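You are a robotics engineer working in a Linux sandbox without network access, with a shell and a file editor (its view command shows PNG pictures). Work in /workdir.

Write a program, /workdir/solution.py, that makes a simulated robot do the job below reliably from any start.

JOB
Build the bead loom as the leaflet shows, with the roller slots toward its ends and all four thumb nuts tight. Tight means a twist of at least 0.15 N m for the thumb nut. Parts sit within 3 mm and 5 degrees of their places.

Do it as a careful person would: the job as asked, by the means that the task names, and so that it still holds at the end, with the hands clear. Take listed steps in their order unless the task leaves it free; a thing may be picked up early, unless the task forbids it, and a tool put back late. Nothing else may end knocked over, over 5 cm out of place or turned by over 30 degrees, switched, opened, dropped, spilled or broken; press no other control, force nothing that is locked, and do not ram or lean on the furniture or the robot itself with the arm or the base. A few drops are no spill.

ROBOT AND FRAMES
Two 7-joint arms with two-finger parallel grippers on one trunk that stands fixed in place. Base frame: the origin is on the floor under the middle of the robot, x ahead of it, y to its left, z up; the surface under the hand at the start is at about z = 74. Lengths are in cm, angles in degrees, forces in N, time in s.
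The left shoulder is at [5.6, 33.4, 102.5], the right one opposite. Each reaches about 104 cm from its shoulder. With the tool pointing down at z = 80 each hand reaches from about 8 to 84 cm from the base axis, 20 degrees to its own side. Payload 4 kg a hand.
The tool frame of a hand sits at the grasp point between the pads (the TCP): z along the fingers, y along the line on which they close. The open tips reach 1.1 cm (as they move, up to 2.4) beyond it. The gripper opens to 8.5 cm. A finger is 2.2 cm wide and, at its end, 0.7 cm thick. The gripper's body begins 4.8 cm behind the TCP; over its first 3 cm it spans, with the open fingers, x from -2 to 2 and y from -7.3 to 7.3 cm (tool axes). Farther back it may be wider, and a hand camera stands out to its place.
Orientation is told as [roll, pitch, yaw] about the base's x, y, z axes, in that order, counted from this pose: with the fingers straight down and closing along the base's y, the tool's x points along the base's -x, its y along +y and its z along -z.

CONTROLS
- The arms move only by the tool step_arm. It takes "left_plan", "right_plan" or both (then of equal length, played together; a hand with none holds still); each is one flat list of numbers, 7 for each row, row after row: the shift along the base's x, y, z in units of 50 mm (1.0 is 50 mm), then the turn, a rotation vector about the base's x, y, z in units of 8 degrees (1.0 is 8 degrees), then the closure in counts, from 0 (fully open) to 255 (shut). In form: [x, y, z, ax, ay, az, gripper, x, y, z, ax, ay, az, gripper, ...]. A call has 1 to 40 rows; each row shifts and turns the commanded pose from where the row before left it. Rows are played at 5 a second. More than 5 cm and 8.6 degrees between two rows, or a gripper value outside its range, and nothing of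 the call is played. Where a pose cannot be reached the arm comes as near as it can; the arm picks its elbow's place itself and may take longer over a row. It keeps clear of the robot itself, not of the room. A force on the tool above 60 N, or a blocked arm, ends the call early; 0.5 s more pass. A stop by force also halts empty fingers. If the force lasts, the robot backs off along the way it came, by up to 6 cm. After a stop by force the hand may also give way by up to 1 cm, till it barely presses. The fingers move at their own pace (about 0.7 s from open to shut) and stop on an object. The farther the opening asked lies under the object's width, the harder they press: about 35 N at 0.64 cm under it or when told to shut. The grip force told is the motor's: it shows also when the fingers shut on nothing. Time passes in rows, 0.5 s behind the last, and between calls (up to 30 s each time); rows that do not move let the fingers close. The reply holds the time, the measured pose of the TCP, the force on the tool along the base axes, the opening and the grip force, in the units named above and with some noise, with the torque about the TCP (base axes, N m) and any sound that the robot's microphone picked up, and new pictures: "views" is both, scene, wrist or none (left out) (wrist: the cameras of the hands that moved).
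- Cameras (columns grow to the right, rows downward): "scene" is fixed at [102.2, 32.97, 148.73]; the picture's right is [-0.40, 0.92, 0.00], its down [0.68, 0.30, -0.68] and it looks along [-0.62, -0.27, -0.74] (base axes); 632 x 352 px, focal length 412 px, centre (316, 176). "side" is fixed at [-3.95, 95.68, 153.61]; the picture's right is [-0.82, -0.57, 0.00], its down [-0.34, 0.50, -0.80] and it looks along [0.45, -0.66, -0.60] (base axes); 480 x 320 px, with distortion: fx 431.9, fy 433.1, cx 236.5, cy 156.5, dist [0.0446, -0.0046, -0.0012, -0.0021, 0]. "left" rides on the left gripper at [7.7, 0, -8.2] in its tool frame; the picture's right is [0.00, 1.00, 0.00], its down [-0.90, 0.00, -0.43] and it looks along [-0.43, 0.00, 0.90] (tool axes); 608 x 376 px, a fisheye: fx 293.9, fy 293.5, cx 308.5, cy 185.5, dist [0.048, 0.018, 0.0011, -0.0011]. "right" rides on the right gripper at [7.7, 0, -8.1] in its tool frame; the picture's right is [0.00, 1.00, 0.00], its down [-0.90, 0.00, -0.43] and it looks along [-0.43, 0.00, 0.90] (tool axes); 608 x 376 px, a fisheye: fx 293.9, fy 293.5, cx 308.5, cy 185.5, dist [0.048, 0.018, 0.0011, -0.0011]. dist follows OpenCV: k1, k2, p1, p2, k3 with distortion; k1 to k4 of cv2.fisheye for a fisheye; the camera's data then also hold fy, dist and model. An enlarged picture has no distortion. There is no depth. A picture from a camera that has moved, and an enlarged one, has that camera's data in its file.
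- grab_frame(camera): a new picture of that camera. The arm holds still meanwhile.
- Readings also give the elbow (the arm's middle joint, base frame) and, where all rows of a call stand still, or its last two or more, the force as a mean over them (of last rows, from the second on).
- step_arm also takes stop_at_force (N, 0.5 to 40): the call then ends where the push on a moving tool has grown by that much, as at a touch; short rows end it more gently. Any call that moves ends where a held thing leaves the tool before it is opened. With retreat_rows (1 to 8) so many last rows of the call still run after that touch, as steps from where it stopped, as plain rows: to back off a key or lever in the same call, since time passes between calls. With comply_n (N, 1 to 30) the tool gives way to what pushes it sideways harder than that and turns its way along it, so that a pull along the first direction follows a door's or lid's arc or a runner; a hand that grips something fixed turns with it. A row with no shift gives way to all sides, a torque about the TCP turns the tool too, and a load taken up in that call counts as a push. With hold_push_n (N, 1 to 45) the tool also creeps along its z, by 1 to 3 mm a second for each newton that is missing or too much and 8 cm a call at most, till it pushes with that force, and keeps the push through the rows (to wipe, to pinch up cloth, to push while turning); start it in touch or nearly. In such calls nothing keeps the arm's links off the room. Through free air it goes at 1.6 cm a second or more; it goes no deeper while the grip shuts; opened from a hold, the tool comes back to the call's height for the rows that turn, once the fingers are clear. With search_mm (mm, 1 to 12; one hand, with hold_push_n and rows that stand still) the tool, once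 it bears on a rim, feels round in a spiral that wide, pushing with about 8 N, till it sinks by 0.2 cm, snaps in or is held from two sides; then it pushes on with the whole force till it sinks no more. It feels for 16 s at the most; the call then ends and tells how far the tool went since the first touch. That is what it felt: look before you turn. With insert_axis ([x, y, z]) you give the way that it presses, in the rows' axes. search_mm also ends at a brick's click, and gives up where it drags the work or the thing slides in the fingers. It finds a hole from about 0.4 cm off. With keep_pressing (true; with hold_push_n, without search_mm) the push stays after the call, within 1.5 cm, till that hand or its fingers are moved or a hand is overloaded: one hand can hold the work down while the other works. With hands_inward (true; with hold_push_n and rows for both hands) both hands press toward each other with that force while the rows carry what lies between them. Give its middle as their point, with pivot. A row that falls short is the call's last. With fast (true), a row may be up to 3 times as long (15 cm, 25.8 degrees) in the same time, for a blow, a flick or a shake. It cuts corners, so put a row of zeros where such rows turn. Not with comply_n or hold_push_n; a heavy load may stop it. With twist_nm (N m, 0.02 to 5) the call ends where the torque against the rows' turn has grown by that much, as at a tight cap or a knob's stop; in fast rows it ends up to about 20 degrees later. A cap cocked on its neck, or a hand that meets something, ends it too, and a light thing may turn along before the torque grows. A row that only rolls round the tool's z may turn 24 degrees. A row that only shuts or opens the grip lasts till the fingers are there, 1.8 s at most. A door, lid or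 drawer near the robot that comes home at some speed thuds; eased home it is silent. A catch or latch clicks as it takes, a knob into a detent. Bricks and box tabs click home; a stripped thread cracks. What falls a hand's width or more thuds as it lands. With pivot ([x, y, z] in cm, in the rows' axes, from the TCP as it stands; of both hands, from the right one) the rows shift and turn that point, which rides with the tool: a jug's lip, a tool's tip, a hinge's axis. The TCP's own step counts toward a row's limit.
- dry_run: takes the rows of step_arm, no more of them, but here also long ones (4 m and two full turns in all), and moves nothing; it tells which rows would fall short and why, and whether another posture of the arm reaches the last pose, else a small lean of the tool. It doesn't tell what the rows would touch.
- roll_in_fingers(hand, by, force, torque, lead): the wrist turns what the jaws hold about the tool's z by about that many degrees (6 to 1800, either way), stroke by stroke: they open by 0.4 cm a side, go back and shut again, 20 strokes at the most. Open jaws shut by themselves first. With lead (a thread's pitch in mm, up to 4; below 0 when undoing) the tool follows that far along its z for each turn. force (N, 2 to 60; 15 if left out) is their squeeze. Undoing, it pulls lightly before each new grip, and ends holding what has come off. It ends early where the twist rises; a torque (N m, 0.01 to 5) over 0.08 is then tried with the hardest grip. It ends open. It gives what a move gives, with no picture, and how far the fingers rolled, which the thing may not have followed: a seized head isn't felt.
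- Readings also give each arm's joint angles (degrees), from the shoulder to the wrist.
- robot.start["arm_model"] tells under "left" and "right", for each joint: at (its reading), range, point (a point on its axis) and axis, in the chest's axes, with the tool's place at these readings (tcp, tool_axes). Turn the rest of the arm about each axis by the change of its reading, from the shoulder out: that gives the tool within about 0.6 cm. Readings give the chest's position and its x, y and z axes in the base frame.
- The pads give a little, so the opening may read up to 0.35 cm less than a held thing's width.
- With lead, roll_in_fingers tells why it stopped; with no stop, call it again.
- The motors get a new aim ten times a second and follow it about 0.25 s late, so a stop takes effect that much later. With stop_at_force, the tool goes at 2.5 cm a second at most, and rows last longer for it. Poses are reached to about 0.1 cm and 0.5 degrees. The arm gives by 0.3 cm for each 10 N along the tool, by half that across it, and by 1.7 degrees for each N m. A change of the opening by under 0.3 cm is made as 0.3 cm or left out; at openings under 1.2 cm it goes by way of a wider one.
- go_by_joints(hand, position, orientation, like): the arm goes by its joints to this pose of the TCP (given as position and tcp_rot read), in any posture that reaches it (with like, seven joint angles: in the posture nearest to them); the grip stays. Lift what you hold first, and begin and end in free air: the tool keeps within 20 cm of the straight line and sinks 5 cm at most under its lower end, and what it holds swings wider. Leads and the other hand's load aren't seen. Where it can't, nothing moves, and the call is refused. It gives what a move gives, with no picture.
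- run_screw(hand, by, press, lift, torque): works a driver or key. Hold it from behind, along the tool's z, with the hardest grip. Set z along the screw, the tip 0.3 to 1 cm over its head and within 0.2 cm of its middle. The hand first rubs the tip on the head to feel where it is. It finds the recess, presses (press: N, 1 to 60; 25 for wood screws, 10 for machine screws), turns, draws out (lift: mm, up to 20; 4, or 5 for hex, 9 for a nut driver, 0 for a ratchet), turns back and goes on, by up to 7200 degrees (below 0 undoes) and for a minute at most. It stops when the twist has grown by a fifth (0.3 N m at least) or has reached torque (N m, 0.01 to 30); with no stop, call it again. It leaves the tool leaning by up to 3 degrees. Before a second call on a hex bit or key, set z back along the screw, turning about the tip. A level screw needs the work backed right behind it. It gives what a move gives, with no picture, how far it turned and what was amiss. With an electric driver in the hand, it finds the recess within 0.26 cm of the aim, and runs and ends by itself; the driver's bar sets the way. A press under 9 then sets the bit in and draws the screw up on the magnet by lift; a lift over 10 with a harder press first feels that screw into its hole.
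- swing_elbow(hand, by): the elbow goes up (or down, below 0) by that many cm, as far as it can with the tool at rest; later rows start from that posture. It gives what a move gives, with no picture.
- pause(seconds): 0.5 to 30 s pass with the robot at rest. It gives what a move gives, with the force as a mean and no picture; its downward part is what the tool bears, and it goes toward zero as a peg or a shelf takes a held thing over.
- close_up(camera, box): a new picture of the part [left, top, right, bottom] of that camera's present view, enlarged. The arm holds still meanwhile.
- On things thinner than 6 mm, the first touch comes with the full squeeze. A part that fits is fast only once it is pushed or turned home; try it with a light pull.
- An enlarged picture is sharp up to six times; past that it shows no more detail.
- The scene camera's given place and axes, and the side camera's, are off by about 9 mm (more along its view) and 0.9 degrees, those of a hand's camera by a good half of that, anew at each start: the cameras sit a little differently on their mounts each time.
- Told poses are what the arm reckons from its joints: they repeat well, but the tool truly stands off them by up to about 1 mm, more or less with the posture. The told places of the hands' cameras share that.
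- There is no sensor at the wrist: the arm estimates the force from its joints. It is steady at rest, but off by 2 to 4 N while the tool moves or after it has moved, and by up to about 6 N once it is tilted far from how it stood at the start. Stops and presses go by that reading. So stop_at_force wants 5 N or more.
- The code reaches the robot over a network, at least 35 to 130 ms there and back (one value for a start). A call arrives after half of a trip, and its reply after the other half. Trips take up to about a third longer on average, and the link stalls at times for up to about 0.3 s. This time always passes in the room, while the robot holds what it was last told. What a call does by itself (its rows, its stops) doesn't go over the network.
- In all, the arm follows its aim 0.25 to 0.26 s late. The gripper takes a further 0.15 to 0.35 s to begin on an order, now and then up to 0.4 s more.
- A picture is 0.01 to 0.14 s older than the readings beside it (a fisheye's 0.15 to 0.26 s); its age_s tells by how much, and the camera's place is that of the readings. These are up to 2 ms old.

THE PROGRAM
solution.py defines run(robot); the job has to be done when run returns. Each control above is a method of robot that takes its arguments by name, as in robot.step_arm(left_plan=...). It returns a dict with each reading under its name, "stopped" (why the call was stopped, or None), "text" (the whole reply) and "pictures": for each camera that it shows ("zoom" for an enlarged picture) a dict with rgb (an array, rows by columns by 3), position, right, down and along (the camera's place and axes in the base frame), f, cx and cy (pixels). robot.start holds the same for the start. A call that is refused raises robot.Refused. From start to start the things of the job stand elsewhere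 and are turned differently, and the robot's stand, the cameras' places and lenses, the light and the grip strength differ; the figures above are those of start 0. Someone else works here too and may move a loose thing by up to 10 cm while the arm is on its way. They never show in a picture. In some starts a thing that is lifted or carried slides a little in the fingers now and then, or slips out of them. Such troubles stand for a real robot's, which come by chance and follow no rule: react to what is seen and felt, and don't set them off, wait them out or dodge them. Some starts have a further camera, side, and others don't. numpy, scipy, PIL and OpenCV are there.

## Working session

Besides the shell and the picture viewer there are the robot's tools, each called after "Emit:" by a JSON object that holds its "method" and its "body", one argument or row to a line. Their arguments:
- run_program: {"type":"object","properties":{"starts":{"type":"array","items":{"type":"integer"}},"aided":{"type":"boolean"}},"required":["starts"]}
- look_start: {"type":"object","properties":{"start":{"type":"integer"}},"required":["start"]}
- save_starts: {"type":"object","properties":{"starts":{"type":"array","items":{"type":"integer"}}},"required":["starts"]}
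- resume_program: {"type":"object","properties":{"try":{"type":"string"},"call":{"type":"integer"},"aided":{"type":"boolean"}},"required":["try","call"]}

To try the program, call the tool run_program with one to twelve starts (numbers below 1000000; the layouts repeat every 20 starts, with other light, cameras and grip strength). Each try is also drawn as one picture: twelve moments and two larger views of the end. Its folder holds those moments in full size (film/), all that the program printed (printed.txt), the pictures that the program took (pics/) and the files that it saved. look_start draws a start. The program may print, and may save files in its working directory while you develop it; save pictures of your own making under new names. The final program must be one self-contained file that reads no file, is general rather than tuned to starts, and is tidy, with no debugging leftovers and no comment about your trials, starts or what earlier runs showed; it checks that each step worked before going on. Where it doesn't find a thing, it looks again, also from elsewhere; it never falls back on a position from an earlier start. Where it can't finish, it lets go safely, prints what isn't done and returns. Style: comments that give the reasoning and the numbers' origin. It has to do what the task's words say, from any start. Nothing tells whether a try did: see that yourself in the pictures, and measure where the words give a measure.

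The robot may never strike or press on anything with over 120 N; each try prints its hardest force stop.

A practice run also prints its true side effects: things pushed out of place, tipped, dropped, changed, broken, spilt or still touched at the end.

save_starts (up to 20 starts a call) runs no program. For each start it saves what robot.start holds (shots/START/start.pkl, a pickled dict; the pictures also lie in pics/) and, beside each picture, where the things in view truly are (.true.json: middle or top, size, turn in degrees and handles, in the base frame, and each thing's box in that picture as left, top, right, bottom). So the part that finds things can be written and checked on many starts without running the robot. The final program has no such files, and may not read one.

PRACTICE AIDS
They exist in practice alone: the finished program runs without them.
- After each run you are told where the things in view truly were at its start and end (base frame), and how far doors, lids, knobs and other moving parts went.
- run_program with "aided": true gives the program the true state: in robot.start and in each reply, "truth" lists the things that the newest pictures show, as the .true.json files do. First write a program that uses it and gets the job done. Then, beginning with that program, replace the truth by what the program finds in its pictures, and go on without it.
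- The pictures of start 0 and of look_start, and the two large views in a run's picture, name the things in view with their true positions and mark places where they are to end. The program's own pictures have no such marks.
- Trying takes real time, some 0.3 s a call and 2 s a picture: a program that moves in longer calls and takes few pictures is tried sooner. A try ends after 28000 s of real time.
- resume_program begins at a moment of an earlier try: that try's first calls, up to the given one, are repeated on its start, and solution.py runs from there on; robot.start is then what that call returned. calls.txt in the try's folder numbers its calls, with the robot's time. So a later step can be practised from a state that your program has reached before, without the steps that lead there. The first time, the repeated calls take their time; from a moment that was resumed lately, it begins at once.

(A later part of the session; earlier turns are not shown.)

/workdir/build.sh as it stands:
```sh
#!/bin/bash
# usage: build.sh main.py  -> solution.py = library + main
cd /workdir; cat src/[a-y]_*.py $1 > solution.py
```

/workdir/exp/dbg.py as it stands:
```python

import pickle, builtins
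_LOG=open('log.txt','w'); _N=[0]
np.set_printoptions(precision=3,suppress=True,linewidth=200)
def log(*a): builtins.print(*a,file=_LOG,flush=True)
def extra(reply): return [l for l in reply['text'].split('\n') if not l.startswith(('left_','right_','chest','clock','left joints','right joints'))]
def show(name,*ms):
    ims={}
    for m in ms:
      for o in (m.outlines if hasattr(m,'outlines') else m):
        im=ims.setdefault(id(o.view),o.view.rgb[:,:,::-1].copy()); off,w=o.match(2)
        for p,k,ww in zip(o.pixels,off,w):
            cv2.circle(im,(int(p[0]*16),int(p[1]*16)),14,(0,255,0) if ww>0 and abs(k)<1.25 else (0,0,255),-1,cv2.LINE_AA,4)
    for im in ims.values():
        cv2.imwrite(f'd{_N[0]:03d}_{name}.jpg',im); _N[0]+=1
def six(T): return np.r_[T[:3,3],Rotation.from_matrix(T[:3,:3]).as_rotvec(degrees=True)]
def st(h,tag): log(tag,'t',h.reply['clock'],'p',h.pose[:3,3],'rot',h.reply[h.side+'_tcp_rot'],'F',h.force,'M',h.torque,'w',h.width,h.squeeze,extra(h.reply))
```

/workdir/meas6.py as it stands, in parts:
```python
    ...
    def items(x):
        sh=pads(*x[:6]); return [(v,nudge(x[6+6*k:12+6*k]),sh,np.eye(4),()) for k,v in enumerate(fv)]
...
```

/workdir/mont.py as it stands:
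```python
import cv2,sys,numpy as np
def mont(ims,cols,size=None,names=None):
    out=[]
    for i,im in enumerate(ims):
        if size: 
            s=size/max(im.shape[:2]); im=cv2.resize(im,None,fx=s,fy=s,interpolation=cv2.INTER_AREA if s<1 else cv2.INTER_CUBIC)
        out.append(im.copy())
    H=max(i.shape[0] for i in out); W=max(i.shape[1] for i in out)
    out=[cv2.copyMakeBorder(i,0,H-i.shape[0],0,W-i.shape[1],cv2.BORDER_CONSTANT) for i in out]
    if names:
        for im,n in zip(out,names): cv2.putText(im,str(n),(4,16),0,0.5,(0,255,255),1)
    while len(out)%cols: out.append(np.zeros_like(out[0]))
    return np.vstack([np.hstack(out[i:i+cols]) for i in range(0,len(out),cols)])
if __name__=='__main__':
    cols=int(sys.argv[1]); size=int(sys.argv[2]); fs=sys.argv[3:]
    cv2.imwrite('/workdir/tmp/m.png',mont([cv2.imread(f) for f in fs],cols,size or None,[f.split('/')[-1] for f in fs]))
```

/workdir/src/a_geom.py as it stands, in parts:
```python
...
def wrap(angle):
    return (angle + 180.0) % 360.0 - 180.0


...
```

```bash
cd /workdir && cut -c1-900 runs/009_start3/log.txt | head -3; tail -n +4 runs/009_start3/log.txt | grep -v -E "^ (open|back)" | cut -c1-260
```

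```text
['stopped', 'text', 'clock', 'left_position', 'left_tcp_rot', 'left_contact_force', 'left_wrist_torque', 'left_grip_width', 'left_finger_force', 'left_joint angles', 'left_elbow', 'right_position', 'right_tcp_rot', 'right_contact_force', 'right_wrist_torque', 'right_grip_width', 'right_finger_force', 'right_joint angles', 'right_elbow', "right joints allow a turn about the tool's z of", 'chest position', 'chest axes', 'stopped in row 7 (right hand)', 'truth', 'pictures', 'arm_model']
{'stopped': None, 'text': 'right hand would fall short: row 2, 3 (row 2: joint 4 at its end (1 is at the shoulder); short by 33.4 cm and 0.0 degrees; another posture of the arm reaches the last pose)', 'right hand would fall short': 'row 2, 3 (row 2: joint 4 at its end (1 is at the shoulder); short by 33.4 cm and 0.0 degrees; another posture of the arm reaches the last pose)', 'truth': [{'name': 'loom base', 'centre': [46.5, 3.8, 75.0], 'size': [30.0, 12.4, 2.0], 'yaw': -90.0, 'tilt': 0, 'foot_top_z': [74.0, 76.0]}, {'name': 'loom cheek', 'centre': [50.5, -7.0, 79.3], 'size': [6.4, 1.2, 9.0], 'yaw': -90.0, 'tilt': 1, 'foot_top_z': [74.7, 83.8]}, {'name': 'loom cheek', 'centre': [42.5, -7.0, 79.3], 'size': [6.4, 1.2, 9.0], 'yaw': -90.0, 'tilt': 0, 'foot_top_z': [74.7, 83.8]}, {'name': 'loom cheek', 'centre': [50.5, 14.6, 79.3], 'size': [6.4, 1.2, 9.0], 'yaw': 90.0, 'tilt': 0, 'foot_top_z'
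{'stopped': None, 'text': 'every row is in reach', 'every row is in reach': '', 'truth': [{'name': 'loom base', 'centre': [46.5, 3.8, 75.0], 'size': [30.0, 12.4, 2.0], 'yaw': -90.0, 'tilt': 0, 'foot_top_z': [74.0, 76.0]}, {'name': 'loom cheek', 'centre': [50.5, -7.0, 79.3], 'size': [6.4, 1.2, 9.0], 'yaw': -90.0, 'tilt': 1, 'foot_top_z': [74.7, 83.8]}, {'name': 'loom cheek', 'centre': [42.5, -7.0, 79.3], 'size': [6.4, 1.2, 9.0], 'yaw': -90.0, 'tilt': 0, 'foot_top_z': [74.7, 83.8]}, {'name': 'loom cheek', 'centre': [50.5, 14.6, 79.3], 'size': [6.4, 1.2, 9.0], 'yaw': 90.0, 'tilt': 0, 'foot_top_z': [74.7, 83.8]}, {'name': 'loom cheek', 'centre': [42.6, 14.6, 79.3], 'size': [6.4, 1.2, 9.0], 'yaw': 90.0, 'tilt': 0, 'foot_top_z': [74.7, 83.8]}, {'name': 'warp roller', 'centre': [46.6, 16.3, 80.0], 'size': [2.4, 12.0, 2.3], 'yaw': 90.0, 'tilt': 10, 'foot_top_z': [78.6, 81.3]}, {'name': 'warp com
start 280.9 [50.58, -5.43, 86.98] [-0.4, 0.5, -45.3] j7 89.1 F [0.2, -0.6, -0.1] M [0.09, -0.05, 0.19] w 2.6 32.7 []
press 281.9 [50.56, -5.43, 86.97] [-0.3, 0.5, -45.3] j7 89.0 F [0.3, -0.9, 1.5] M [0.08, -0.08, 0.27] w 2.6 32.7 []
stroke 285.9 [50.49, -5.36, 86.91] [-0.2, 0.7, 74.8] j7 -95.7 F [0.2, 1.6, 0.8] M [-0.11, 0.2, 0.23] w 2.6 33.0 []
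 rest 286.9 [50.49, -5.4, 86.91] [-0.2, 0.5, 74.9] j7 -95.5 F [0.6, 2.0, 1.3] M [-0.12, 0.24, 0.11] w 2.6 33.0 []
 shut 293.7 [50.56, -5.44, 86.82] [-0.2, 0.6, -44.9] j7 69.1 F [0.3, -1.9, -0.9] M [0.19, 0.05, 0.2] w 2.6 32.6 []
stroke 297.5 [50.51, -5.39, 86.84] [-0.1, 0.7, 74.8] j7 -97.2 F [1.3, -1.1, -0.3] M [0.04, 0.24, 0.12] w 2.6 32.7 []
 rest 298.5 [50.51, -5.39, 86.79] [-0.1, 0.7, 74.9] j7 -97.1 F [1.3, -0.6, -0.3] M [0.07, 0.27, 0.09] w 2.6 32.6 []
 shut 305.2 [50.57, -5.44, 86.79] [-0.1, 0.6, -45.4] j7 68.5 F [0.4, -2.2, -1.2] M [0.23, -0.01, 0.12] w 2.6 33.0 []
stroke 309.9 [50.53, -5.39, 86.81] [0.1, 0.7, 74.5] j7 -97.6 F [1.4, -0.8, -0.9] M [-0.07, 0.46, 0.22] w 2.6 32.4 []
 rest 310.9 [50.52, -5.4, 86.76] [0.0, 0.7, 74.6] j7 -97.4 F [1.6, -0.5, -0.5] M [-0.02, 0.41, 0.23] w 2.6 32.3 []
 shut 317.7 [50.53, -5.45, 86.74] [-0.2, 0.5, -45.3] j7 64.8 F [-0.9, -0.8, -0.7] M [0.11, -0.22, 0.11] w 2.6 32.7 []
stroke 322.5 [50.54, -5.42, 86.76] [0.0, 0.5, 75.0] j7 -98.7 F [-0.9, 0.9, -0.1] M [-0.2, 0.25, 0.19] w 2.6 32.7 []
 rest 323.5 [50.52, -5.42, 86.71] [-0.1, 0.4, 75.1] j7 -98.5 F [-0.2, 1.1, 0.2] M [-0.22, 0.29, 0.2] w 2.6 32.2 []
 shut 330.6 [50.59, -5.37, 86.63] [-0.1, 0.6, -45.3] j7 64.9 F [0.4, 0.0, 0.5] M [0.0, 0.08, 0.13] w 2.6 32.6 []
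stroke 334.8 [50.52, -5.38, 86.67] [0.0, 0.8, 74.5] j7 -99.3 F [0.0, 0.4, -1.9] M [-0.09, 0.34, 0.16] w 2.6 33.0 []
 rest 335.8 [50.52, -5.4, 86.62] [0.0, 0.7, 74.7] j7 -99.0 F [-0.4, 0.3, -1.7] M [0.01, 0.35, 0.15] w 2.6 33.2 []
 shut 342.6 [50.59, -5.41, 86.57] [-0.2, 0.6, -45.0] j7 65.1 F [-0.8, -0.7, -0.1] M [-0.02, -0.25, 0.11] w 2.6 32.9 []
stroke 348.9 [50.55, -5.41, 86.55] [0.1, 0.7, 74.8] j7 -99.1 F [-0.5, -1.5, -0.7] M [0.19, 0.32, 0.23] w 2.6 33.1 []
 rest 349.9 [50.54, -5.4, 86.52] [0.1, 0.6, 74.8] j7 -99.0 F [0.1, -1.6, -0.6] M [0.16, 0.27, 0.22] w 2.6 32.9 []
 shut 356.7 [50.51, -5.44, 86.5] [0.0, 0.6, -45.2] j7 66.0 F [0.1, 0.4, -2.1] M [-0.02, 0.11, 0.12] w 2.6 33.1 []
stroke 360.1 [50.48, -5.42, 86.49] [-0.4, 0.5, -168.4] j7 -6.6 F [-0.2, -0.4, -1.2] M [-0.1, 0.14, -0.01] w 2.6 32.8 ['stopped in row 8 (right hand): the torque grew by the amount asked; the commanded pose is now the measured one']
 rest 361.1 [50.5, -5.43, 86.49] [-0.4, 0.5, -168.6] j7 -6.6 F [-0.3, -0.3, -1.7] M [-0.13, 0.17, -0.05] w 2.6 33.0 []
more 362.2 [50.51, -5.43, 86.49] [-0.4, 0.6, -170.1] j7 -8.0 F [1.0, -1.2, -0.9] M [0.08, -0.13, 0.24] w 2.6 33.0 []
more 363.4 [50.51, -5.42, 86.49] [-0.4, 0.6, -171.4] j7 -9.1 F [1.2, -1.8, -1.0] M [0.18, 0.05, 0.13] w 2.6 33.1 []
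more 364.6 [50.51, -5.42, 86.49] [-0.4, 0.6, -173.0] j7 -10.6 F [-0.4, -1.6, -1.6] M [0.19, -0.09, 0.1] w 2.6 33.0 []
more 365.8 [50.51, -5.42, 86.49] [-0.3, 0.6, -174.5] j7 -11.9 F [0.2, -0.7, -1.3] M [0.15, 0.09, 0.13] w 2.6 32.5 []
more 366.9 [50.5, -5.42, 86.49] [-0.3, 0.7, -176.2] j7 -13.4 F [0.2, -1.0, -1.8] M [0.14, -0.03, 0.27] w 2.6 32.7 []
more 368.1 [50.5, -5.42, 86.49] [-0.3, 0.7, -177.5] j7 -14.5 F [0.7, -1.0, -2.0] M [0.09, 0.13, 0.17] w 2.6 32.5 []
more 369.3 [50.5, -5.42, 86.49] [-0.3, 0.7, -179.0] j7 -15.8 F [0.6, -1.7, -2.0] M [0.21, 0.11, 0.09] w 2.6 33.1 []
more 370.5 [50.5, -5.42, 86.48] [-0.3, 0.7, 179.6] j7 -17.0 F [0.0, -1.3, -1.1] M [0.1, 0.13, 0.19] w 2.6 32.8 []
more 371.6 [50.5, -5.42, 86.48] [-0.3, 0.7, 177.8] j7 -18.6 F [0.7, -1.6, -2.1] M [0.13, 0.17, 0.22] w 2.6 33.1 []
more 372.8 [50.49, -5.41, 86.48] [-0.3, 0.7, 176.3] j7 -19.9 F [0.3, -2.9, -2.1] M [0.39, 0.2, 0.16] w 2.6 33.2 []
more 374.0 [50.49, -5.41, 86.48] [-0.3, 0.7, 175.0] j7 -21.0 F [0.0, -1.4, -2.1] M [0.04, 0.1, 0.11] w 2.6 33.1 []
more 375.1 [50.49, -5.41, 86.48] [-0.3, 0.7, 173.7] j7 -22.2 F [0.5, -1.5, -1.6] M [0.02, 0.02, 0.19] w 2.6 32.9 []
more 376.3 [50.49, -5.41, 86.48] [-0.3, 0.7, 172.2] j7 -23.5 F [-0.3, -0.9, -1.1] M [0.05, -0.12, 0.11] w 2.6 32.4 []
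more 377.5 [50.49, -5.41, 86.48] [-0.3, 0.7, 170.4] j7 -25.0 F [-1.2, 0.2, -1.0] M [-0.17, -0.32, 0.15] w 2.6 32.5 []
more 378.6 [50.49, -5.41, 86.48] [-0.2, 0.7, 168.9] j7 -26.3 F [-1.7, -0.7, 0.0] M [0.0, -0.31, 0.17] w 2.6 32.5 []
more 379.8 [50.49, -5.41, 86.48] [-0.2, 0.7, 167.6] j7 -27.5 F [-1.0, -0.5, 0.0] M [-0.04, -0.3, 0.11] w 2.6 32.2 []
more 381.0 [50.49, -5.41, 86.48] [-0.2, 0.7, 166.2] j7 -28.7 F [-0.3, -0.3, -0.6] M [-0.12, -0.1, 0.08] w 2.6 32.7 []
more 382.1 [50.49, -5.42, 86.49] [-0.3, 0.7, 164.4] j7 -30.2 F [0.1, 0.5, -1.8] M [-0.13, -0.01, 0.1] w 2.6 32.7 []
more 383.3 [50.49, -5.41, 86.48] [-0.3, 0.7, 162.9] j7 -31.5 F [0.1, -0.7, -0.6] M [0.16, -0.04, 0.17] w 2.6 33.2 []
more 384.5 [50.49, -5.41, 86.48] [-0.3, 0.7, 161.6] j7 -32.6 F [-0.5, -1.2, -1.3] M [0.15, -0.1, 0.2] w 2.6 33.3 []
more 385.6 [50.49, -5.41, 86.48] [-0.2, 0.7, 159.8] j7 -34.2 F [-1.0, -1.0, -1.3] M [0.21, -0.15, 0.06] w 2.6 33.3 []
more 386.8 [50.49, -5.41, 86.48] [-0.2, 0.7, 158.6] j7 -35.2 F [-0.2, -0.9, -1.7] M [0.13, 0.02, 0.26] w 2.6 32.5 []
more 388.0 [50.49, -5.41, 86.48] [-0.2, 0.7, 157.1] j7 -36.5 F [-0.9, 0.4, -1.9] M [-0.11, -0.06, 0.17] w 2.6 32.5 []
more 389.2 [50.49, -5.42, 86.48] [-0.3, 0.7, 155.5] j7 -37.9 F [-1.1, 0.1, -3.2] M [-0.17, -0.29, 0.14] w 2.6 32.9 []
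more 390.4 [50.49, -5.41, 86.48] [-0.2, 0.7, 154.0] j7 -39.2 F [-0.8, 0.0, -2.8] M [-0.07, -0.23, 0.19] w 2.6 33.0 []
more 391.5 [50.48, -5.4, 86.48] [-0.2, 0.7, 152.3] j7 -40.7 F [-1.3, 0.0, -2.6] M [0.01, -0.17, 0.13] w 2.6 32.9 []
more 392.7 [50.49, -5.42, 86.48] [-0.3, 0.7, 151.1] j7 -41.0 F [-0.5, -0.2, -1.6] M [-0.02, -0.04, 0.11] w 2.6 33.4 []
more 393.9 [50.48, -5.41, 86.48] [-0.3, 0.7, 149.6] j7 -42.4 F [0.5, -0.8, -1.9] M [0.15, 0.11, 0.07] w 2.6 33.2 []
more 395.0 [50.49, -5.41, 86.48] [-0.2, 0.7, 147.8] j7 -44.0 F [-0.8, -0.8, -2.0] M [0.05, -0.01, 0.09] w 2.6 33.0 []
more 396.3 [50.49, -5.41, 86.48] [-0.2, 0.7, 146.7] j7 -44.9 F [-0.7, -1.3, -1.0] M [0.25, -0.07, 0.0] w 2.6 33.1 []
```

```bash
cd /workdir && tail -3 runs/009_start3/calls.txt; cat > exp/n2.py <<'E'
def run(robot):
    cl=[255]
    def step(rows,tag,**o):
        plan=np.c_[np.array(rows,float)/[5,5,5,8,8,8],np.full(len(rows),cl[0])]
        r=robot.step_arm(right_plan=plan.ravel().tolist(),**o)
        tr=[(t['name'][:7],t['centre'][2],t['yaw']) for t in r.get('truth',[]) if t['name']=='loom base' or t['name']=='thumb nut' and t['centre'][2]>80]
        if tag: log(tag,r['clock'],r['right_position'],r['right_tcp_rot'][2],'F',r['right_contact_force'],'M',r['right_wrist_torque'][2],'w',r['right_grip_width'],tr,[e[:70] for e in extra(r) if 'truth' not in e])
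        return r
    Z=[0]*6
    def roll(a,n): return [[0,0,0,0,0,a]]*n
    def pic(n):
        p=robot.close_up(camera='right',box=[230,130,390,290])['pictures']['zoom']; cv2.imwrite(f'p{n}.jpg',p['rgb'][:,:,::-1])
    def mz(n=6): 
        m=[robot.pause(seconds=.5)['right_wrist_torque'][2] for _ in range(n)]; log('   mz',np.round(np.mean(m),3),m)
    r=robot.start
    log(r["right joints allow a turn about the tool's z of"])
    for k in range(4):
        turned=(-45.3-r['right_tcp_rot'][2])%360
        cl[0]=150; step([Z,Z],'')
        n=int(np.ceil(turned/20))
        step(roll(turned/n,n)+[[0,0,-.04,0,0,0]],' back'); pic(k); mz()
        cl[0]=255; step([Z,Z],' shut'); mz()
        for j in range(8):
            r=step(roll(-10,3),'stroke',twist_nm=.4); mz(4)
            if r['stopped']: break
        if r['stopped']: break
    pic(20)
E
./build.sh "exp/dbg.py exp/n2.py"
```

```text
242 395.0 s step_arm
243 396.3 s step_arm
244 396.7 s close_up
```

Emit:
{"method": "resume_program", "body": {
  "try": "009_start3",
  "call": 244,
  "aided": true
}}

```text
start 3: the program crashed; ended at 397 s after 0 calls; force stops 0; side effects: loom nut0 is still touched; picture: runs/010_start3/film.png
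truly, at the start (base frame, cm): loom base middle [46.5, 4.0, 75.0], turned -90.0 degrees; loom cheek middle [35.7, 33.4, 79.0], turned -86.0 degrees; loom cheek middle [41.3, 33.7, 79.0], turned -86.0 degrees; loom cheek middle [46.9, 34.1, 79.0], turned -86.0 degrees; loom cheek middle [52.5, 34.5, 79.0], turned -86.0 degrees; warp roller middle [55.7, -1.1, 75.2], turned -3.0 degrees; warp comb middle [31.8, -14.0, 74.9], turned -3.0 degrees; warp roller middle [48.2, -37.2, 75.2], turned -106.0 degrees; warp comb middle [33.2, -31.8, 74.9], turned 156.0 degrees; thumb nut middle [39.4, -15.8, 75.0], turned -101.0 degrees; thumb nut middle [34.5, 6.9, 75.0], turned 61.0 degrees; thumb nut middle [32.7, -4.4, 75.0], turned 37.0 degrees; thumb nut middle [26.8, -3.5, 75.0], turned -145.0 degrees; roller rest middle [52.0, -21.5, 74.5], turned -90.0 degrees; leaflet middle [69.7, 12.9, 87.3], turned -89.0 degrees; cheek rack middle [44.1, 33.9, 74.8], turned -86.0 degrees
truly, at the end (base frame, cm): loom base middle [46.5, 3.8, 75.0], turned -90.0 degrees; loom cheek middle [50.5, -7.0, 79.3], turned -91.0 degrees; loom cheek middle [42.5, -7.0, 79.3], turned -90.0 degrees; loom cheek middle [50.5, 14.6, 79.3], turned 90.0 degrees; loom cheek middle [42.6, 14.6, 79.3], turned 90.0 degrees; warp roller middle [46.6, 16.3, 80.0], turned 90.0 degrees; warp comb middle [46.6, 13.0, 82.9], turned 90.0 degrees; warp roller middle [46.5, -8.7, 80.0], turned -90.0 degrees; warp comb middle [31.7, -24.3, 74.9], turned 155.0 degrees; thumb nut middle [50.5, -5.4, 84.3], turned 132.0 degrees; thumb nut middle [34.5, 6.9, 75.0], turned 61.0 degrees; thumb nut middle [32.7, -4.4, 75.0], turned 37.0 degrees; thumb nut middle [26.8, -3.5, 75.0], turned -145.0 degrees; roller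 rest middle [52.0, -21.5, 74.5], turned -90.0 degrees; leaflet middle [69.7, 12.9, 87.3], turned -89.0 degrees; cheek rack middle [44.1, 33.9, 74.8], turned -86.0 degrees
Traceback (most recent call last):
  File "solution.py", line 657, in run
    log(r["right joints allow a turn about the tool's z of"])
        ~^^^^^^^^^^^^^^^^^^^^^^^^^^^^^^^^^^^^^^^^^^^^^^^^^^^
KeyError: "right joints allow a turn about the tool's z of"
```

Emit:
{"method": "resume_program", "body": {
  "try": "009_start3",
  "call": 243,
  "aided": true
}}

```text
start 3: the program ran to its end; ended at 617 s after 190 calls; force stops 0; side effects: loom nut0 is still touched; picture: runs/011_start3/film.png
truly, at the start (base frame, cm): loom base middle [46.5, 4.0, 75.0], turned -90.0 degrees; loom cheek middle [35.7, 33.4, 79.0], turned -86.0 degrees; loom cheek middle [41.3, 33.7, 79.0], turned -86.0 degrees; loom cheek middle [46.9, 34.1, 79.0], turned -86.0 degrees; loom cheek middle [52.5, 34.5, 79.0], turned -86.0 degrees; warp roller middle [55.7, -1.1, 75.2], turned -3.0 degrees; warp comb middle [31.8, -14.0, 74.9], turned -3.0 degrees; warp roller middle [48.2, -37.2, 75.2], turned -106.0 degrees; warp comb middle [33.2, -31.8, 74.9], turned 156.0 degrees; thumb nut middle [39.4, -15.8, 75.0], turned -101.0 degrees; thumb nut middle [34.5, 6.9, 75.0], turned 61.0 degrees; thumb nut middle [32.7, -4.4, 75.0], turned 37.0 degrees; thumb nut middle [26.8, -3.5, 75.0], turned -145.0 degrees; roller rest middle [52.0, -21.5, 74.5], turned -90.0 degrees; leaflet middle [69.7, 12.9, 87.3], turned -89.0 degrees; cheek rack middle [44.1, 33.9, 74.8], turned -86.0 degrees
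truly, at the end (base frame, cm): loom base middle [46.5, 3.8, 75.0], turned -90.0 degrees; loom cheek middle [50.4, -7.0, 79.3], turned -89.0 degrees; loom cheek middle [42.4, -7.0, 79.3], turned -90.0 degrees; loom cheek middle [50.5, 14.6, 79.3], turned 90.0 degrees; loom cheek middle [42.6, 14.7, 79.3], turned 90.0 degrees; warp roller middle [46.6, 16.3, 80.0], turned 90.0 degrees; warp comb middle [46.6, 13.0, 82.9], turned 89.0 degrees; warp roller middle [46.5, -8.7, 80.0], turned -90.0 degrees; warp comb middle [31.7, -24.3, 74.9], turned 155.0 degrees; thumb nut middle [50.4, -5.4, 84.1], turned -53.0 degrees; thumb nut middle [34.5, 6.9, 75.0], turned 61.0 degrees; thumb nut middle [32.7, -4.4, 75.0], turned 37.0 degrees; thumb nut middle [26.8, -3.5, 75.0], turned -145.0 degrees; roller rest middle [52.0, -21.5, 74.5], turned -90.0 degrees; leaflet middle [69.7, 12.9, 87.3], turned -89.0 degrees; cheek rack middle [44.1, 33.9, 74.8], turned -86.0 degrees
```

```bash
cd /workdir && cut -c1-250 runs/011_start3/log.txt
```

```text
[150.0, -280.0]
 back 401.0 [50.5, -5.4, 86.43] -45.5 F [2.1, 0.3, -1.6] M 0.17 w 3.52 [('loom ba', 75.0, -90.0), ('thumb n', 84.2, 131.0)] []
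   mz 0.14 [0.14, 0.14, 0.14, 0.14, 0.14, 0.14]
 shut 409.1 [50.53, -5.41, 86.45] -45.6 F [1.9, 0.0, -1.3] M 0.15 w 2.68 [('loom ba', 75.0, -90.0), ('thumb n', 84.2, 131.0)] []
   mz 0.148 [0.15, 0.15, 0.15, 0.15, 0.14, 0.15]
stroke 416.7 [50.53, -5.43, 86.44] -75.6 F [1.4, -0.1, -1.0] M 0.15 w 2.68 [('loom ba', 75.0, -90.0), ('thumb n', 84.2, 101.0)] []
   mz 0.143 [0.14, 0.14, 0.15, 0.14]
stroke 422.2 [50.55, -5.44, 86.42] -105.7 F [0.3, -0.6, -0.6] M 0.12 w 2.68 [('loom ba', 75.0, -90.0), ('thumb n', 84.2, 71.0)] []
   mz 0.12 [0.12, 0.12, 0.12, 0.12]
stroke 427.6 [50.51, -5.44, 86.41] -135.5 F [1.2, -0.8, -0.9] M 0.04 w 2.68 [('loom ba', 75.0, -90.0), ('thumb n', 84.2, 42.0)] []
   mz 0.042 [0.04, 0.04, 0.05, 0.04]
stroke 433.1 [50.51, -5.44, 86.41] -165.8 F [0.2, 0.1, -0.4] M 0.16 w 2.68 [('loom ba', 75.0, -90.0), ('thumb n', 84.2, 11.0)] []
   mz 0.135 [0.13, 0.13, 0.14, 0.14]
stroke 438.6 [50.51, -5.46, 86.42] 164.5 F [0.5, -0.5, 0.3] M 0.12 w 2.68 [('loom ba', 75.0, -90.0), ('thumb n', 84.2, -19.0)] []
   mz 0.12 [0.12, 0.12, 0.12, 0.12]
stroke 444.1 [50.51, -5.43, 86.41] 134.3 F [-0.2, -1.1, -1.4] M 0.19 w 2.68 [('loom ba', 75.0, -90.0), ('thumb n', 84.2, -49.0)] []
   mz 0.185 [0.18, 0.18, 0.19, 0.19]
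stroke 449.6 [50.48, -5.45, 86.44] 104.4 F [-2.5, -0.2, 1.0] M 0.15 w 2.68 [('loom ba', 75.0, -90.0), ('thumb n', 84.2, -79.0)] []
   mz 0.145 [0.15, 0.15, 0.14, 0.14]
stroke 455.0 [50.49, -5.4, 86.45] 74.4 F [0.5, -0.2, -0.8] M 0.16 w 2.68 [('loom ba', 75.0, -90.0), ('thumb n', 84.3, -109.0)] []
   mz 0.14 [0.14, 0.14, 0.14, 0.14]
 back 465.0 [50.47, -5.41, 86.45] -45.2 F [0.9, -0.9, -1.3] M 0.16 w 3.56 [('loom ba', 75.0, -90.0), ('thumb n', 84.2, -109.0)] []
   mz 0.185 [0.19, 0.18, 0.18, 0.18, 0.19, 0.19]
 shut 473.2 [50.5, -5.45, 86.45] -45.3 F [0.7, -0.9, -0.9] M 0.17 w 2.68 [('loom ba', 75.0, -90.0), ('thumb n', 84.2, -109.0)] []
   mz 0.17 [0.17, 0.17, 0.17, 0.17, 0.17, 0.17]
stroke 480.8 [50.5, -5.46, 86.45] -75.3 F [1.0, -1.6, 0.6] M 0.19 w 2.68 [('loom ba', 75.0, -90.0), ('thumb n', 84.2, -139.0)] []
   mz 0.2 [0.2, 0.2, 0.2, 0.2]
stroke 486.2 [50.51, -5.48, 86.42] -105.3 F [-1.1, -0.3, -1.5] M 0.11 w 2.68 [('loom ba', 75.0, -90.0), ('thumb n', 84.2, -169.0)] []
   mz 0.112 [0.11, 0.11, 0.11, 0.12]
stroke 491.7 [50.51, -5.46, 86.41] -135.5 F [-0.9, -1.6, -0.5] M 0.09 w 2.68 [('loom ba', 75.0, -90.0), ('thumb n', 84.2, 161.0)] []
   mz 0.1 [0.1, 0.1, 0.1, 0.1]
stroke 497.1 [50.5, -5.46, 86.4] -165.2 F [-0.9, 0.1, -1.0] M 0.29 w 2.68 [('loom ba', 75.0, -90.0), ('thumb n', 84.1, 132.0)] []
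   mz 0.288 [0.28, 0.29, 0.29, 0.29]
stroke 502.6 [50.49, -5.45, 86.39] 164.6 F [-1.3, 0.1, 1.7] M 0.13 w 2.68 [('loom ba', 75.0, -90.0), ('thumb n', 84.1, 101.0)] []
   mz 0.12 [0.12, 0.12, 0.12, 0.12]
stroke 508.1 [50.47, -5.45, 86.39] 134.7 F [1.4, 1.7, -1.1] M 0.2 w 2.68 [('loom ba', 75.0, -90.0), ('thumb n', 84.1, 71.0)] []
   mz 0.2 [0.2, 0.2, 0.2, 0.2]
stroke 513.5 [50.48, -5.44, 86.37] 104.4 F [-0.9, -0.5, 0.0] M 0.09 w 2.68 [('loom ba', 75.0, -90.0), ('thumb n', 84.1, 41.0)] []
   mz 0.078 [0.07, 0.08, 0.08, 0.08]
stroke 519.0 [50.48, -5.43, 86.36] 74.7 F [-1.0, 0.0, -0.8] M 0.22 w 2.68 [('loom ba', 75.0, -90.0), ('thumb n', 84.1, 11.0)] []
   mz 0.215 [0.21, 0.21, 0.22, 0.22]
 back 529.3 [50.53, -5.39, 86.35] -45.4 F [0.8, -1.0, -0.9] M 0.15 w 3.56 [('loom ba', 75.0, -90.0), ('thumb n', 84.1, 11.0)] []
   mz 0.152 [0.15, 0.15, 0.15, 0.15, 0.16, 0.15]
 shut 537.2 [50.53, -5.41, 86.36] -45.5 F [0.8, -1.1, -0.8] M 0.21 w 2.68 [('loom ba', 75.0, -90.0), ('thumb n', 84.1, 11.0)] []
   mz 0.21 [0.21, 0.21, 0.21, 0.21, 0.21, 0.21]
stroke 544.9 [50.53, -5.39, 86.35] -75.6 F [0.9, 1.1, 0.3] M 0.22 w 2.68 [('loom ba', 75.0, -90.0), ('thumb n', 84.1, -19.0)] []
   mz 0.2 [0.2, 0.2, 0.2, 0.2]
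stroke 550.3 [50.54, -5.38, 86.34] -105.0 F [-0.2, -1.1, 0.2] M 0.19 w 2.68 [('loom ba', 75.0, -90.0), ('thumb n', 84.1, -48.0)] []
   mz 0.17 [0.17, 0.17, 0.17, 0.17]
stroke 555.8 [50.55, -5.4, 86.33] -135.1 F [-1.0, -0.8, 0.1] M 0.28 w 2.64 [('loom ba', 75.0, -90.0), ('thumb n', 84.1, -62.0)] []
   mz 0.24 [0.25, 0.24, 0.24, 0.23]
stroke 561.6 [50.53, -5.4, 86.33] -165.0 F [1.6, -1.4, -1.2] M 0.22 w 2.64 [('loom ba', 75.0, -90.0), ('thumb n', 84.1, -62.0)] []
   mz 0.2 [0.21, 0.2, 0.2, 0.19]
stroke 568.2 [50.46, -5.43, 86.35] 164.9 F [1.1, -0.2, -0.5] M 0.31 w 2.6 [('loom ba', 75.0, -90.0), ('thumb n', 84.1, -62.0)] []
   mz 0.302 [0.31, 0.3, 0.3, 0.3]
stroke 574.9 [50.52, -5.42, 86.42] 135.0 F [0.0, 0.2, 0.4] M 0.2 w 2.64 [('loom ba', 75.0, -90.0), ('thumb n', 84.1, -62.0)] []
   mz 0.195 [0.2, 0.2, 0.19, 0.19]
stroke 580.9 [50.48, -5.47, 86.34] 104.7 F [-0.9, -0.5, -0.6] M 0.27 w 2.64 [('loom ba', 75.0, -90.0), ('thumb n', 84.1, -62.0)] []
   mz 0.25 [0.25, 0.25, 0.25, 0.25]
stroke 586.7 [50.47, -5.42, 86.31] 74.8 F [-1.9, -0.1, 0.3] M 0.21 w 2.64 [('loom ba', 75.0, -90.0), ('thumb n', 84.1, -62.0)] []
   mz 0.188 [0.19, 0.19, 0.19, 0.18]
 back 597.0 [50.52, -5.4, 86.34] -45.3 F [1.6, -0.1, -0.8] M 0.07 w 3.52 [('loom ba', 75.0, -90.0), ('thumb n', 84.1, -62.0)] []
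   mz 0.075 [0.08, 0.07, 0.08, 0.07, 0.07, 0.08]
 shut 604.9 [50.52, -5.42, 86.36] -45.4 F [1.5, -0.3, -0.8] M 0.08 w 2.6 [('loom ba', 75.0, -90.0), ('thumb n', 84.1, -62.0)] []
   mz 0.08 [0.08, 0.08, 0.08, 0.08, 0.08, 0.08]
stroke 612.3 [50.48, -5.42, 86.33] -51.0 F [-1.4, 0.2, -0.7] M 0.01 w 2.68 [('loom ba', 75.0, -90.0), ('thumb n', 84.1, -53.0)] ['stopped in row 2 (right hand): the torque grew by the amount asked; th']
   mz 0.028 [0.02, 0.02, 0.03, 0.04]
```

```bash
cd /workdir && grep -n "604.9" runs/011_start3/calls.txt; cat > exp/n3.py <<'E'
def run(robot):
    cl=[255]
    def rep(tag,r):
        tr=[(t['centre'][2],t['yaw']) for t in r.get('truth',[]) if t['name']=='loom base' or t['name']=='thumb nut' and t['centre'][2]>80]
        if tag: log(tag,r['clock'],r['right_position'],r['right_tcp_rot'][2],'M',r['right_wrist_torque'][2],'w',r['right_grip_width'],r['right_finger_force'],tr,[e[:130] for e in extra(r) if 'truth' not in e])
        return r
    def step(rows,tag,**o):
        plan=np.c_[np.array(rows,float)/[5,5,5,8,8,8],np.full(len(rows),cl[0])]
        return rep(tag,robot.step_arm(right_plan=plan.ravel().tolist(),**o))
    Z=[0]*6
    def roll(a,n): return [[0,0,0,0,0,a]]*n
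    r=robot.start
    def back(r):
        turned=wrap(-45.3-r['right_tcp_rot'][2])
        cl[0]=150; step([Z,Z],'')
        n=int(np.ceil(abs(turned)/20))+1
        return step(roll(turned/n,n),'')
    for thr in (.15,.2,.25,.3,.35,.4,.5,.6):
        cl[0]=255; step([Z,Z],'')
        r=step(roll(-1,35),f'tight {thr}',twist_nm=thr); r=back(r)
    for thr in (.08,.1,.12,.15,.2):
        for sp,n in ((1,35),(8,10),(20,8)):
            r=step(roll(-sp,n),f'free {thr} {sp}',twist_nm=thr); r=back(r)
    for g in (182,186,190):
        for thr in (.15,.2,.25,.3):
            cl[0]=g; step([Z,Z],'')
            r=step(roll(-1,35),f'weak {g} {thr}',twist_nm=thr); r=back(r)
    for t in (.2,.3,.6):
        r=rep(f'rif {t}',robot.roll_in_fingers(hand='right',by=60,force=15,lead=1.0,torque=t))
E
./build.sh "exp/dbg.py exp/n3.py"
```

```text
421:421 604.9 s step_arm
```

Emit:
{"method": "resume_program", "body": {
  "try": "011_start3",
  "call": 421,
  "aided": true
}}

```text
start 3: the program ran to its end; ended at 847 s after 128 calls; force stops 0; side effects: none; picture: runs/012_start3/film.png
truly, at the start (base frame, cm): loom base middle [46.5, 4.0, 75.0], turned -90.0 degrees; loom cheek middle [35.7, 33.4, 79.0], turned -86.0 degrees; loom cheek middle [41.3, 33.7, 79.0], turned -86.0 degrees; loom cheek middle [46.9, 34.1, 79.0], turned -86.0 degrees; loom cheek middle [52.5, 34.5, 79.0], turned -86.0 degrees; warp roller middle [55.7, -1.1, 75.2], turned -3.0 degrees; warp comb middle [31.8, -14.0, 74.9], turned -3.0 degrees; warp roller middle [48.2, -37.2, 75.2], turned -106.0 degrees; warp comb middle [33.2, -31.8, 74.9], turned 156.0 degrees; thumb nut middle [39.4, -15.8, 75.0], turned -101.0 degrees; thumb nut middle [34.5, 6.9, 75.0], turned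 61.0 degrees; thumb nut middle [32.7, -4.4, 75.0], turned 37.0 degrees; thumb nut middle [26.8, -3.5, 75.0], turned -145.0 degrees; roller rest middle [52.0, -21.5, 74.5], turned -90.0 degrees; leaflet middle [69.7, 12.9, 87.3], turned -89.0 degrees; cheek rack middle [44.1, 33.9, 74.8], turned -86.0 degrees
truly, at the end (base frame, cm): loom base middle [46.4, 3.8, 75.0], turned -91.0 degrees; loom cheek middle [50.3, -7.1, 79.3], turned -92.0 degrees; loom cheek middle [42.3, -6.9, 79.3], turned -91.0 degrees; loom cheek middle [50.6, 14.6, 79.3], turned 89.0 degrees; loom cheek middle [42.6, 14.7, 79.3], turned 89.0 degrees; warp roller middle [46.7, 16.3, 80.0], turned 89.0 degrees; warp comb middle [46.6, 13.0, 82.9], turned 89.0 degrees; warp roller middle [46.2, -8.6, 80.0], turned -90.0 degrees; warp comb middle [31.7, -24.3, 74.9], turned 155.0 degrees; thumb nut middle [50.3, -5.5, 84.1], turned -62.0 degrees; thumb nut middle [34.5, 6.9, 75.0], turned 61.0 degrees; thumb nut middle [32.7, -4.4, 75.0], turned 37.0 degrees; thumb nut middle [26.8, -3.5, 75.0], turned -145.0 degrees; roller rest middle [52.0, -21.5, 74.5], turned -90.0 degrees; leaflet middle [69.7, 12.9, 87.3], turned -89.0 degrees; cheek rack middle [44.1, 33.9, 74.8], turned -86.0 degrees
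```

```bash
cd /workdir && cut -c1-330 runs/012_start3/log.txt | sed 's/(right hand): the torque grew by the amount asked; the commanded pose is now the measured one/TW/'
```

```text
tight 0.15 606.9 [50.51, -5.41, 86.36] -45.9 M 0.16 w 2.6 33.2 [(75.0, -90.0), (84.1, -61.0)] ['stopped in row 3 TW']
tight 0.2 612.0 [50.48, -5.41, 86.36] -47.2 M 0.24 w 2.6 32.8 [(75.0, -90.0), (84.1, -62.0)] ['stopped in row 4 TW']
tight 0.25 617.8 [50.45, -5.41, 86.33] -48.6 M 0.2 w 2.6 32.5 [(75.0, -90.0), (84.1, -62.0)] ['stopped in row 5 TW']
tight 0.3 623.6 [50.42, -5.38, 86.34] -47.9 M 0.16 w 2.6 32.6 [(75.0, -90.0), (84.1, -62.0)] ['stopped in row 4 TW']
tight 0.35 628.6 [50.4, -5.36, 86.37] -47.6 M 0.21 w 2.6 32.6 [(75.0, -90.0), (84.1, -62.0)] ['stopped in row 4 TW']
tight 0.4 635.7 [50.37, -5.38, 86.41] -51.3 M 0.28 w 2.64 32.5 [(75.0, -90.0), (84.1, -62.0)] ['stopped in row 8 TW']
tight 0.5 641.5 [50.34, -5.35, 86.47] -48.5 M 0.33 w 2.6 33.1 [(75.0, -90.0), (84.1, -62.0)] ['stopped in row 5 TW']
tight 0.6 648.8 [50.27, -5.3, 86.47] -51.6 M 0.19 w 2.64 32.6 [(75.0, -90.0), (84.1, -62.0)] ['stopped in row 9 TW']
free 0.08 1 652.1 [50.27, -5.29, 86.48] -46.5 M 0.18 w 3.52 0.1 [(75.0, -90.0), (84.1, -62.0)] ['stopped in row 3 TW']
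free 0.08 8 655.0 [50.27, -5.31, 86.48] -49.6 M 0.12 w 3.52 0.0 [(75.0, -90.0), (84.1, -62.0)] ['stopped in row 2 TW']
free 0.08 20 657.8 [50.28, -5.36, 86.49] -48.1 M 0.22 w 3.52 0.0 [(75.0, -90.0), (84.1, -62.0)] ['stopped in row 2 TW']
free 0.1 1 661.7 [50.25, -5.37, 86.49] -50.0 M 0.14 w 3.52 0.0 [(75.0, -90.0), (84.1, -62.0)] ['stopped in row 5 TW']
free 0.1 8 664.6 [50.26, -5.4, 86.38] -47.6 M 0.14 w 3.52 0.1 [(75.0, -90.0), (84.1, -62.0)] ['stopped in row 2 TW']
free 0.1 20 669.2 [50.26, -5.35, 86.35] 154.7 M 0.13 w 3.52 0.0 [(75.0, -90.0), (84.1, -62.0)] []
free 0.12 1 674.5 [50.29, -5.39, 86.38] -47.2 M 0.14 w 3.52 0.1 [(75.0, -90.0), (84.1, -62.0)] ['stopped in row 4 TW']
free 0.12 8 677.5 [50.33, -5.37, 86.35] -54.0 M 0.11 w 3.52 0.0 [(75.0, -90.0), (84.1, -62.0)] ['stopped in row 3 TW']
free 0.12 20 681.9 [50.35, -5.37, 86.3] 154.5 M 0.17 w 3.52 0.1 [(75.0, -90.0), (84.1, -62.0)] []
free 0.15 1 693.1 [50.34, -5.42, 86.33] -80.1 M 0.13 w 3.52 0.0 [(75.0, -90.0), (84.1, -62.0)] []
free 0.15 8 698.4 [50.27, -5.44, 86.31] -125.4 M 0.17 w 3.52 0.1 [(75.0, -90.0), (84.1, -62.0)] []
free 0.15 20 703.6 [50.38, -5.32, 86.43] 154.4 M 0.15 w 3.52 0.1 [(75.0, -90.0), (84.1, -62.0)] []
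free 0.2 1 714.9 [50.39, -5.39, 86.28] -79.8 M 0.1 w 3.52 0.1 [(75.0, -90.0), (84.1, -62.0)] []
free 0.2 8 719.6 [50.36, -5.38, 86.33] -125.4 M 0.1 w 3.52 0.0 [(75.0, -90.0), (84.1, -62.0)] []
free 0.2 20 726.7 [50.35, -5.41, 86.35] 154.4 M 0.05 w 3.52 0.0 [(75.0, -90.0), (84.1, -62.0)] []
weak 182 0.15 733.2 [50.36, -5.37, 86.33] -46.4 M 0.11 w 2.6 17.8 [(75.0, -90.0), (84.1, -61.0)] ['stopped in row 3 TW']
weak 182 0.2 738.4 [50.35, -5.37, 86.35] -47.4 M 0.08 w 2.6 17.7 [(75.0, -90.0), (84.1, -62.0)] ['stopped in row 4 TW']
weak 182 0.25 744.4 [50.33, -5.37, 86.35] -49.0 M 0.31 w 2.64 17.9 [(75.0, -90.0), (84.1, -62.0)] ['stopped in row 5 TW']
weak 182 0.3 752.2 [50.3, -5.32, 86.37] -51.7 M 0.21 w 2.64 19.3 [(75.0, -90.0), (84.1, -62.0)] ['stopped in row 8 TW']
weak 186 0.15 757.1 [50.31, -5.3, 86.41] -46.0 M 0.18 w 2.6 18.2 [(75.0, -90.0), (84.1, -61.0)] ['stopped in row 3 TW']
weak 186 0.2 763.2 [50.29, -5.28, 86.41] -49.0 M 0.23 w 2.64 18.6 [(75.0, -90.0), (84.1, -62.0)] ['stopped in row 5 TW']
weak 186 0.25 769.2 [50.23, -5.24, 86.42] -49.5 M 0.22 w 2.64 18.2 [(75.0, -90.0), (84.1, -62.0)] ['stopped in row 6 TW']
weak 186 0.3 782.3 [50.26, -5.25, 86.47] -79.6 M 0.41 w 2.64 18.2 [(75.0, -90.0), (84.1, -62.0)] []
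weak 190 0.15 787.5 [50.23, -5.24, 86.39] -46.7 M 0.15 w 2.6 19.2 [(75.0, -90.0), (84.1, -61.0)] ['stopped in row 3 TW']
weak 190 0.2 792.6 [50.22, -5.23, 86.41] -47.8 M 0.29 w 2.6 19.1 [(75.0, -90.0), (84.1, -62.0)] ['stopped in row 4 TW']
weak 190 0.25 799.6 [50.19, -5.23, 86.44] -50.6 M 0.27 w 2.64 19.7 [(75.0, -90.0), (84.1, -62.0)] ['stopped in row 7 TW']
weak 190 0.3 812.5 [50.22, -5.17, 86.49] -80.0 M 0.34 w 2.64 19.3 [(75.0, -90.0), (84.1, -62.0)] []
rif 0.2 826.8 [50.22, -5.28, 86.54] -49.9 M 0.15 w 3.93 0.0 [(75.0, -90.0), (84.1, -60.0)] ['fingers rolled: 2.0', 'strokes: 2', 'stopped: the twist at the wrist rose to the torque asked for']
rif 0.3 839.2 [50.26, -5.3, 86.59] -59.9 M 0.24 w 3.96 0.1 [(75.0, -90.0), (84.1, -58.0)] ['fingers rolled: 2.0', 'strokes: 2', 'stopped: the twist at the wrist rose to the torque asked for']
rif 0.6 846.5 [50.4, -5.29, 86.57] -119.8 M 0.27 w 4.08 0.0 [(75.0, -91.0), (84.1, -62.0)] ['fingers rolled: 60.0', 'strokes: 1']
```

```bash
cd /workdir && cat > truth.py <<'E'
import json,glob,pickle,numpy as np
def truth(i):
    out={}
    for f in glob.glob(f'/workdir/shots/{i}/pics/*.true.json'):
        for t in json.load(open(f))['things']:
            out[(t['name'],tuple(t['centre']))]=t
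    return list(out.values())
if __name__=='__main__':
    names=set()
    for i in range(20):
        s=pickle.load(open(f'shots/{i}/start.pkl','rb')); T=truth(i); names|={t['name'] for t in T}
        g=lambda n:[(t['centre'][0],t['centre'][1],t['yaw']) for t in T if t['name']==n]
        print(i,np.round(s['left_position']),np.round(s['right_position']),'base',g('loom base'),'leaf',g('leaflet'),'rack',g('cheek rack'),len(T))
    print(names)
    print({k:(np.round(v,1).tolist() if k!='x' else v) for k,v in s['arm_model']['left'].items()})
E
python truth.py; python - <<'E'
import cv2,pickle
from mont import mont
ims=[]
for i,b in ((8,(0,0,330,200)),(9,(60,0,300,220)),(10,(0,0,260,220)),(11,(280,0,460,150))):
    s=pickle.load(open(f'/workdir/shots/{i}/start.pkl','rb')); ims.append(s['pictures']['scene']['rgb'][b[1]:b[3],b[0]:b[2],::-1])
cv2.imwrite('/workdir/tmp/m.png',mont(ims+[cv2.imread('/workdir/runs/002_start0/leaf.png')],3,520))
E
```

```text
0 [ 45.  30. 108.] [38. -1. 98.] base [(59.2, 7.7, 90.0)] leaf [] rack [(52.4, 30.3, -98.0)] 15
1 [ 51.  18. 103.] [ 48. -25. 104.] base [(62.2, 1.3, -100.0)] leaf [] rack [(59.2, 29.2, -106.0)] 15
2 [ 42.  35. 108.] [ 45.  -7. 104.] base [(51.5, 9.0, -90.0)] leaf [(76.2, 7.7, -90.0)] rack [(56.5, 37.5, -88.0)] 16
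3 [50. 22. 99.] [ 52. -17. 101.] base [(46.5, 4.0, -90.0)] leaf [(69.7, 12.9, -89.0)] rack [(44.1, 33.9, -86.0)] 16
4 [ 48.  25. 106.] [ 45.  -9. 108.] base [(61.5, -1.0, -90.0)] leaf [] rack [(60.0, 23.3, -87.0)] 15
5 [ 49.  23. 103.] [ 50. -22. 102.] base [(59.0, -0.8, -113.0)] leaf [(82.9, -1.0, -90.0)] rack [(58.1, 24.7, -87.0)] 16
6 [ 48.  26. 106.] [ 53. -12.  99.] base [(48.3, 0.6, -88.0)] leaf [(71.1, -1.3, -90.0)] rack [(42.7, 28.3, -95.0)] 16
7 [55. 25. 99.] [ 42. -18. 108.] base [(50.4, -2.8, -90.0)] leaf [] rack [(56.3, 28.8, -100.0)] 16
8 [ 50.  41. 108.] [ 46.  -5. 101.] base [(45.3, 6.9, 86.0)] leaf [(71.6, 0.0, -89.0)] rack [(46.8, 37.7, -76.0)] 16
9 [ 49.  39. 104.] [ 38.  -3. 108.] base [(44.0, 12.2, 98.0)] leaf [] rack [(51.3, 37.4, -100.0)] 16
10 [ 54.  32. 100.] [ 45. -11. 109.] base [(39.3, 8.8, -86.0)] leaf [(67.1, 12.8, -91.0)] rack [(43.2, 35.5, -81.0)] 16
11 [ 43.  17. 107.] [ 46. -29. 108.] base [(58.3, -1.0, 92.0)] leaf [] rack [(61.2, 20.9, -87.0)] 15
12 [ 50.  21. 103.] [ 43. -17. 107.] base [(46.0, -5.8, -91.0)] leaf [(71.6, -14.8, -93.0)] rack [(52.0, 23.2, -79.0)] 16
13 [ 49.  23. 105.] [ 45. -10. 106.] base [(54.7, -4.0, -86.0)] leaf [(82.9, -6.0, -90.0)] rack [(59.7, 19.4, -84.0)] 16
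14 [ 49.  24. 103.] [ 51. -20. 105.] base [(50.3, -3.2, 90.0)] leaf [(77.9, -1.0, -90.0)] rack [(54.9, 25.4, -62.0)] 16
15 [ 49.  23. 105.] [ 44. -12. 107.] base [(56.4, 5.7, 76.0)] leaf [(77.9, 4.0, -90.0)] rack [(54.1, 34.2, -73.0)] 16
16 [51. 19. 99.] [ 51. -20. 102.] base [(45.3, -1.4, -90.0)] leaf [(72.9, -1.0, -90.0)] rack [(43.6, 27.2, -87.0)] 16
17 [ 49.  24. 107.] [ 43. -17. 106.] base [(46.4, -4.8, -92.0)] leaf [(71.3, -8.0, -91.0)] rack [(47.9, 18.1, -78.0)] 16
18 [ 51.  19. 103.] [ 48. -25. 100.] base [(51.5, -1.0, -90.0)] leaf [(77.9, -1.0, -90.0)] rack [(55.9, 29.1, -68.0)] 16
19 [ 43.  16. 106.] [ 49. -23. 102.] base [(45.9, -7.4, 83.0)] leaf [(68.2, 2.1, -87.0)] rack [(44.4, 23.4, -108.0)] 16
{'thumb nut', 'warp comb', 'loom cheek', 'thread spool', 'roller rest', 'loom base', 'warp roller', 'cheek rack', 'leaflet'}Traceback (most recent call last):
  File "/workdir/truth.py", line 15, in <module>
    print({k:(np.round(v,1).tolist() if k!='x' else v) for k,v in s['arm_model']['left'].items()})
              ~~~~~~~~^^^^^
    return _wrapfunc(a, 'round', decimals=decimals, out=out)
    return _wrapit(obj, method, *args, **kwds)
    result = getattr(arr, method)(*args, **kwds)
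numpy._core._exceptions._UFuncOutputCastingError: Cannot cast ufunc 'multiply' output from dtype('float64') to dtype('bool') with casting rule 'same_kind'
```

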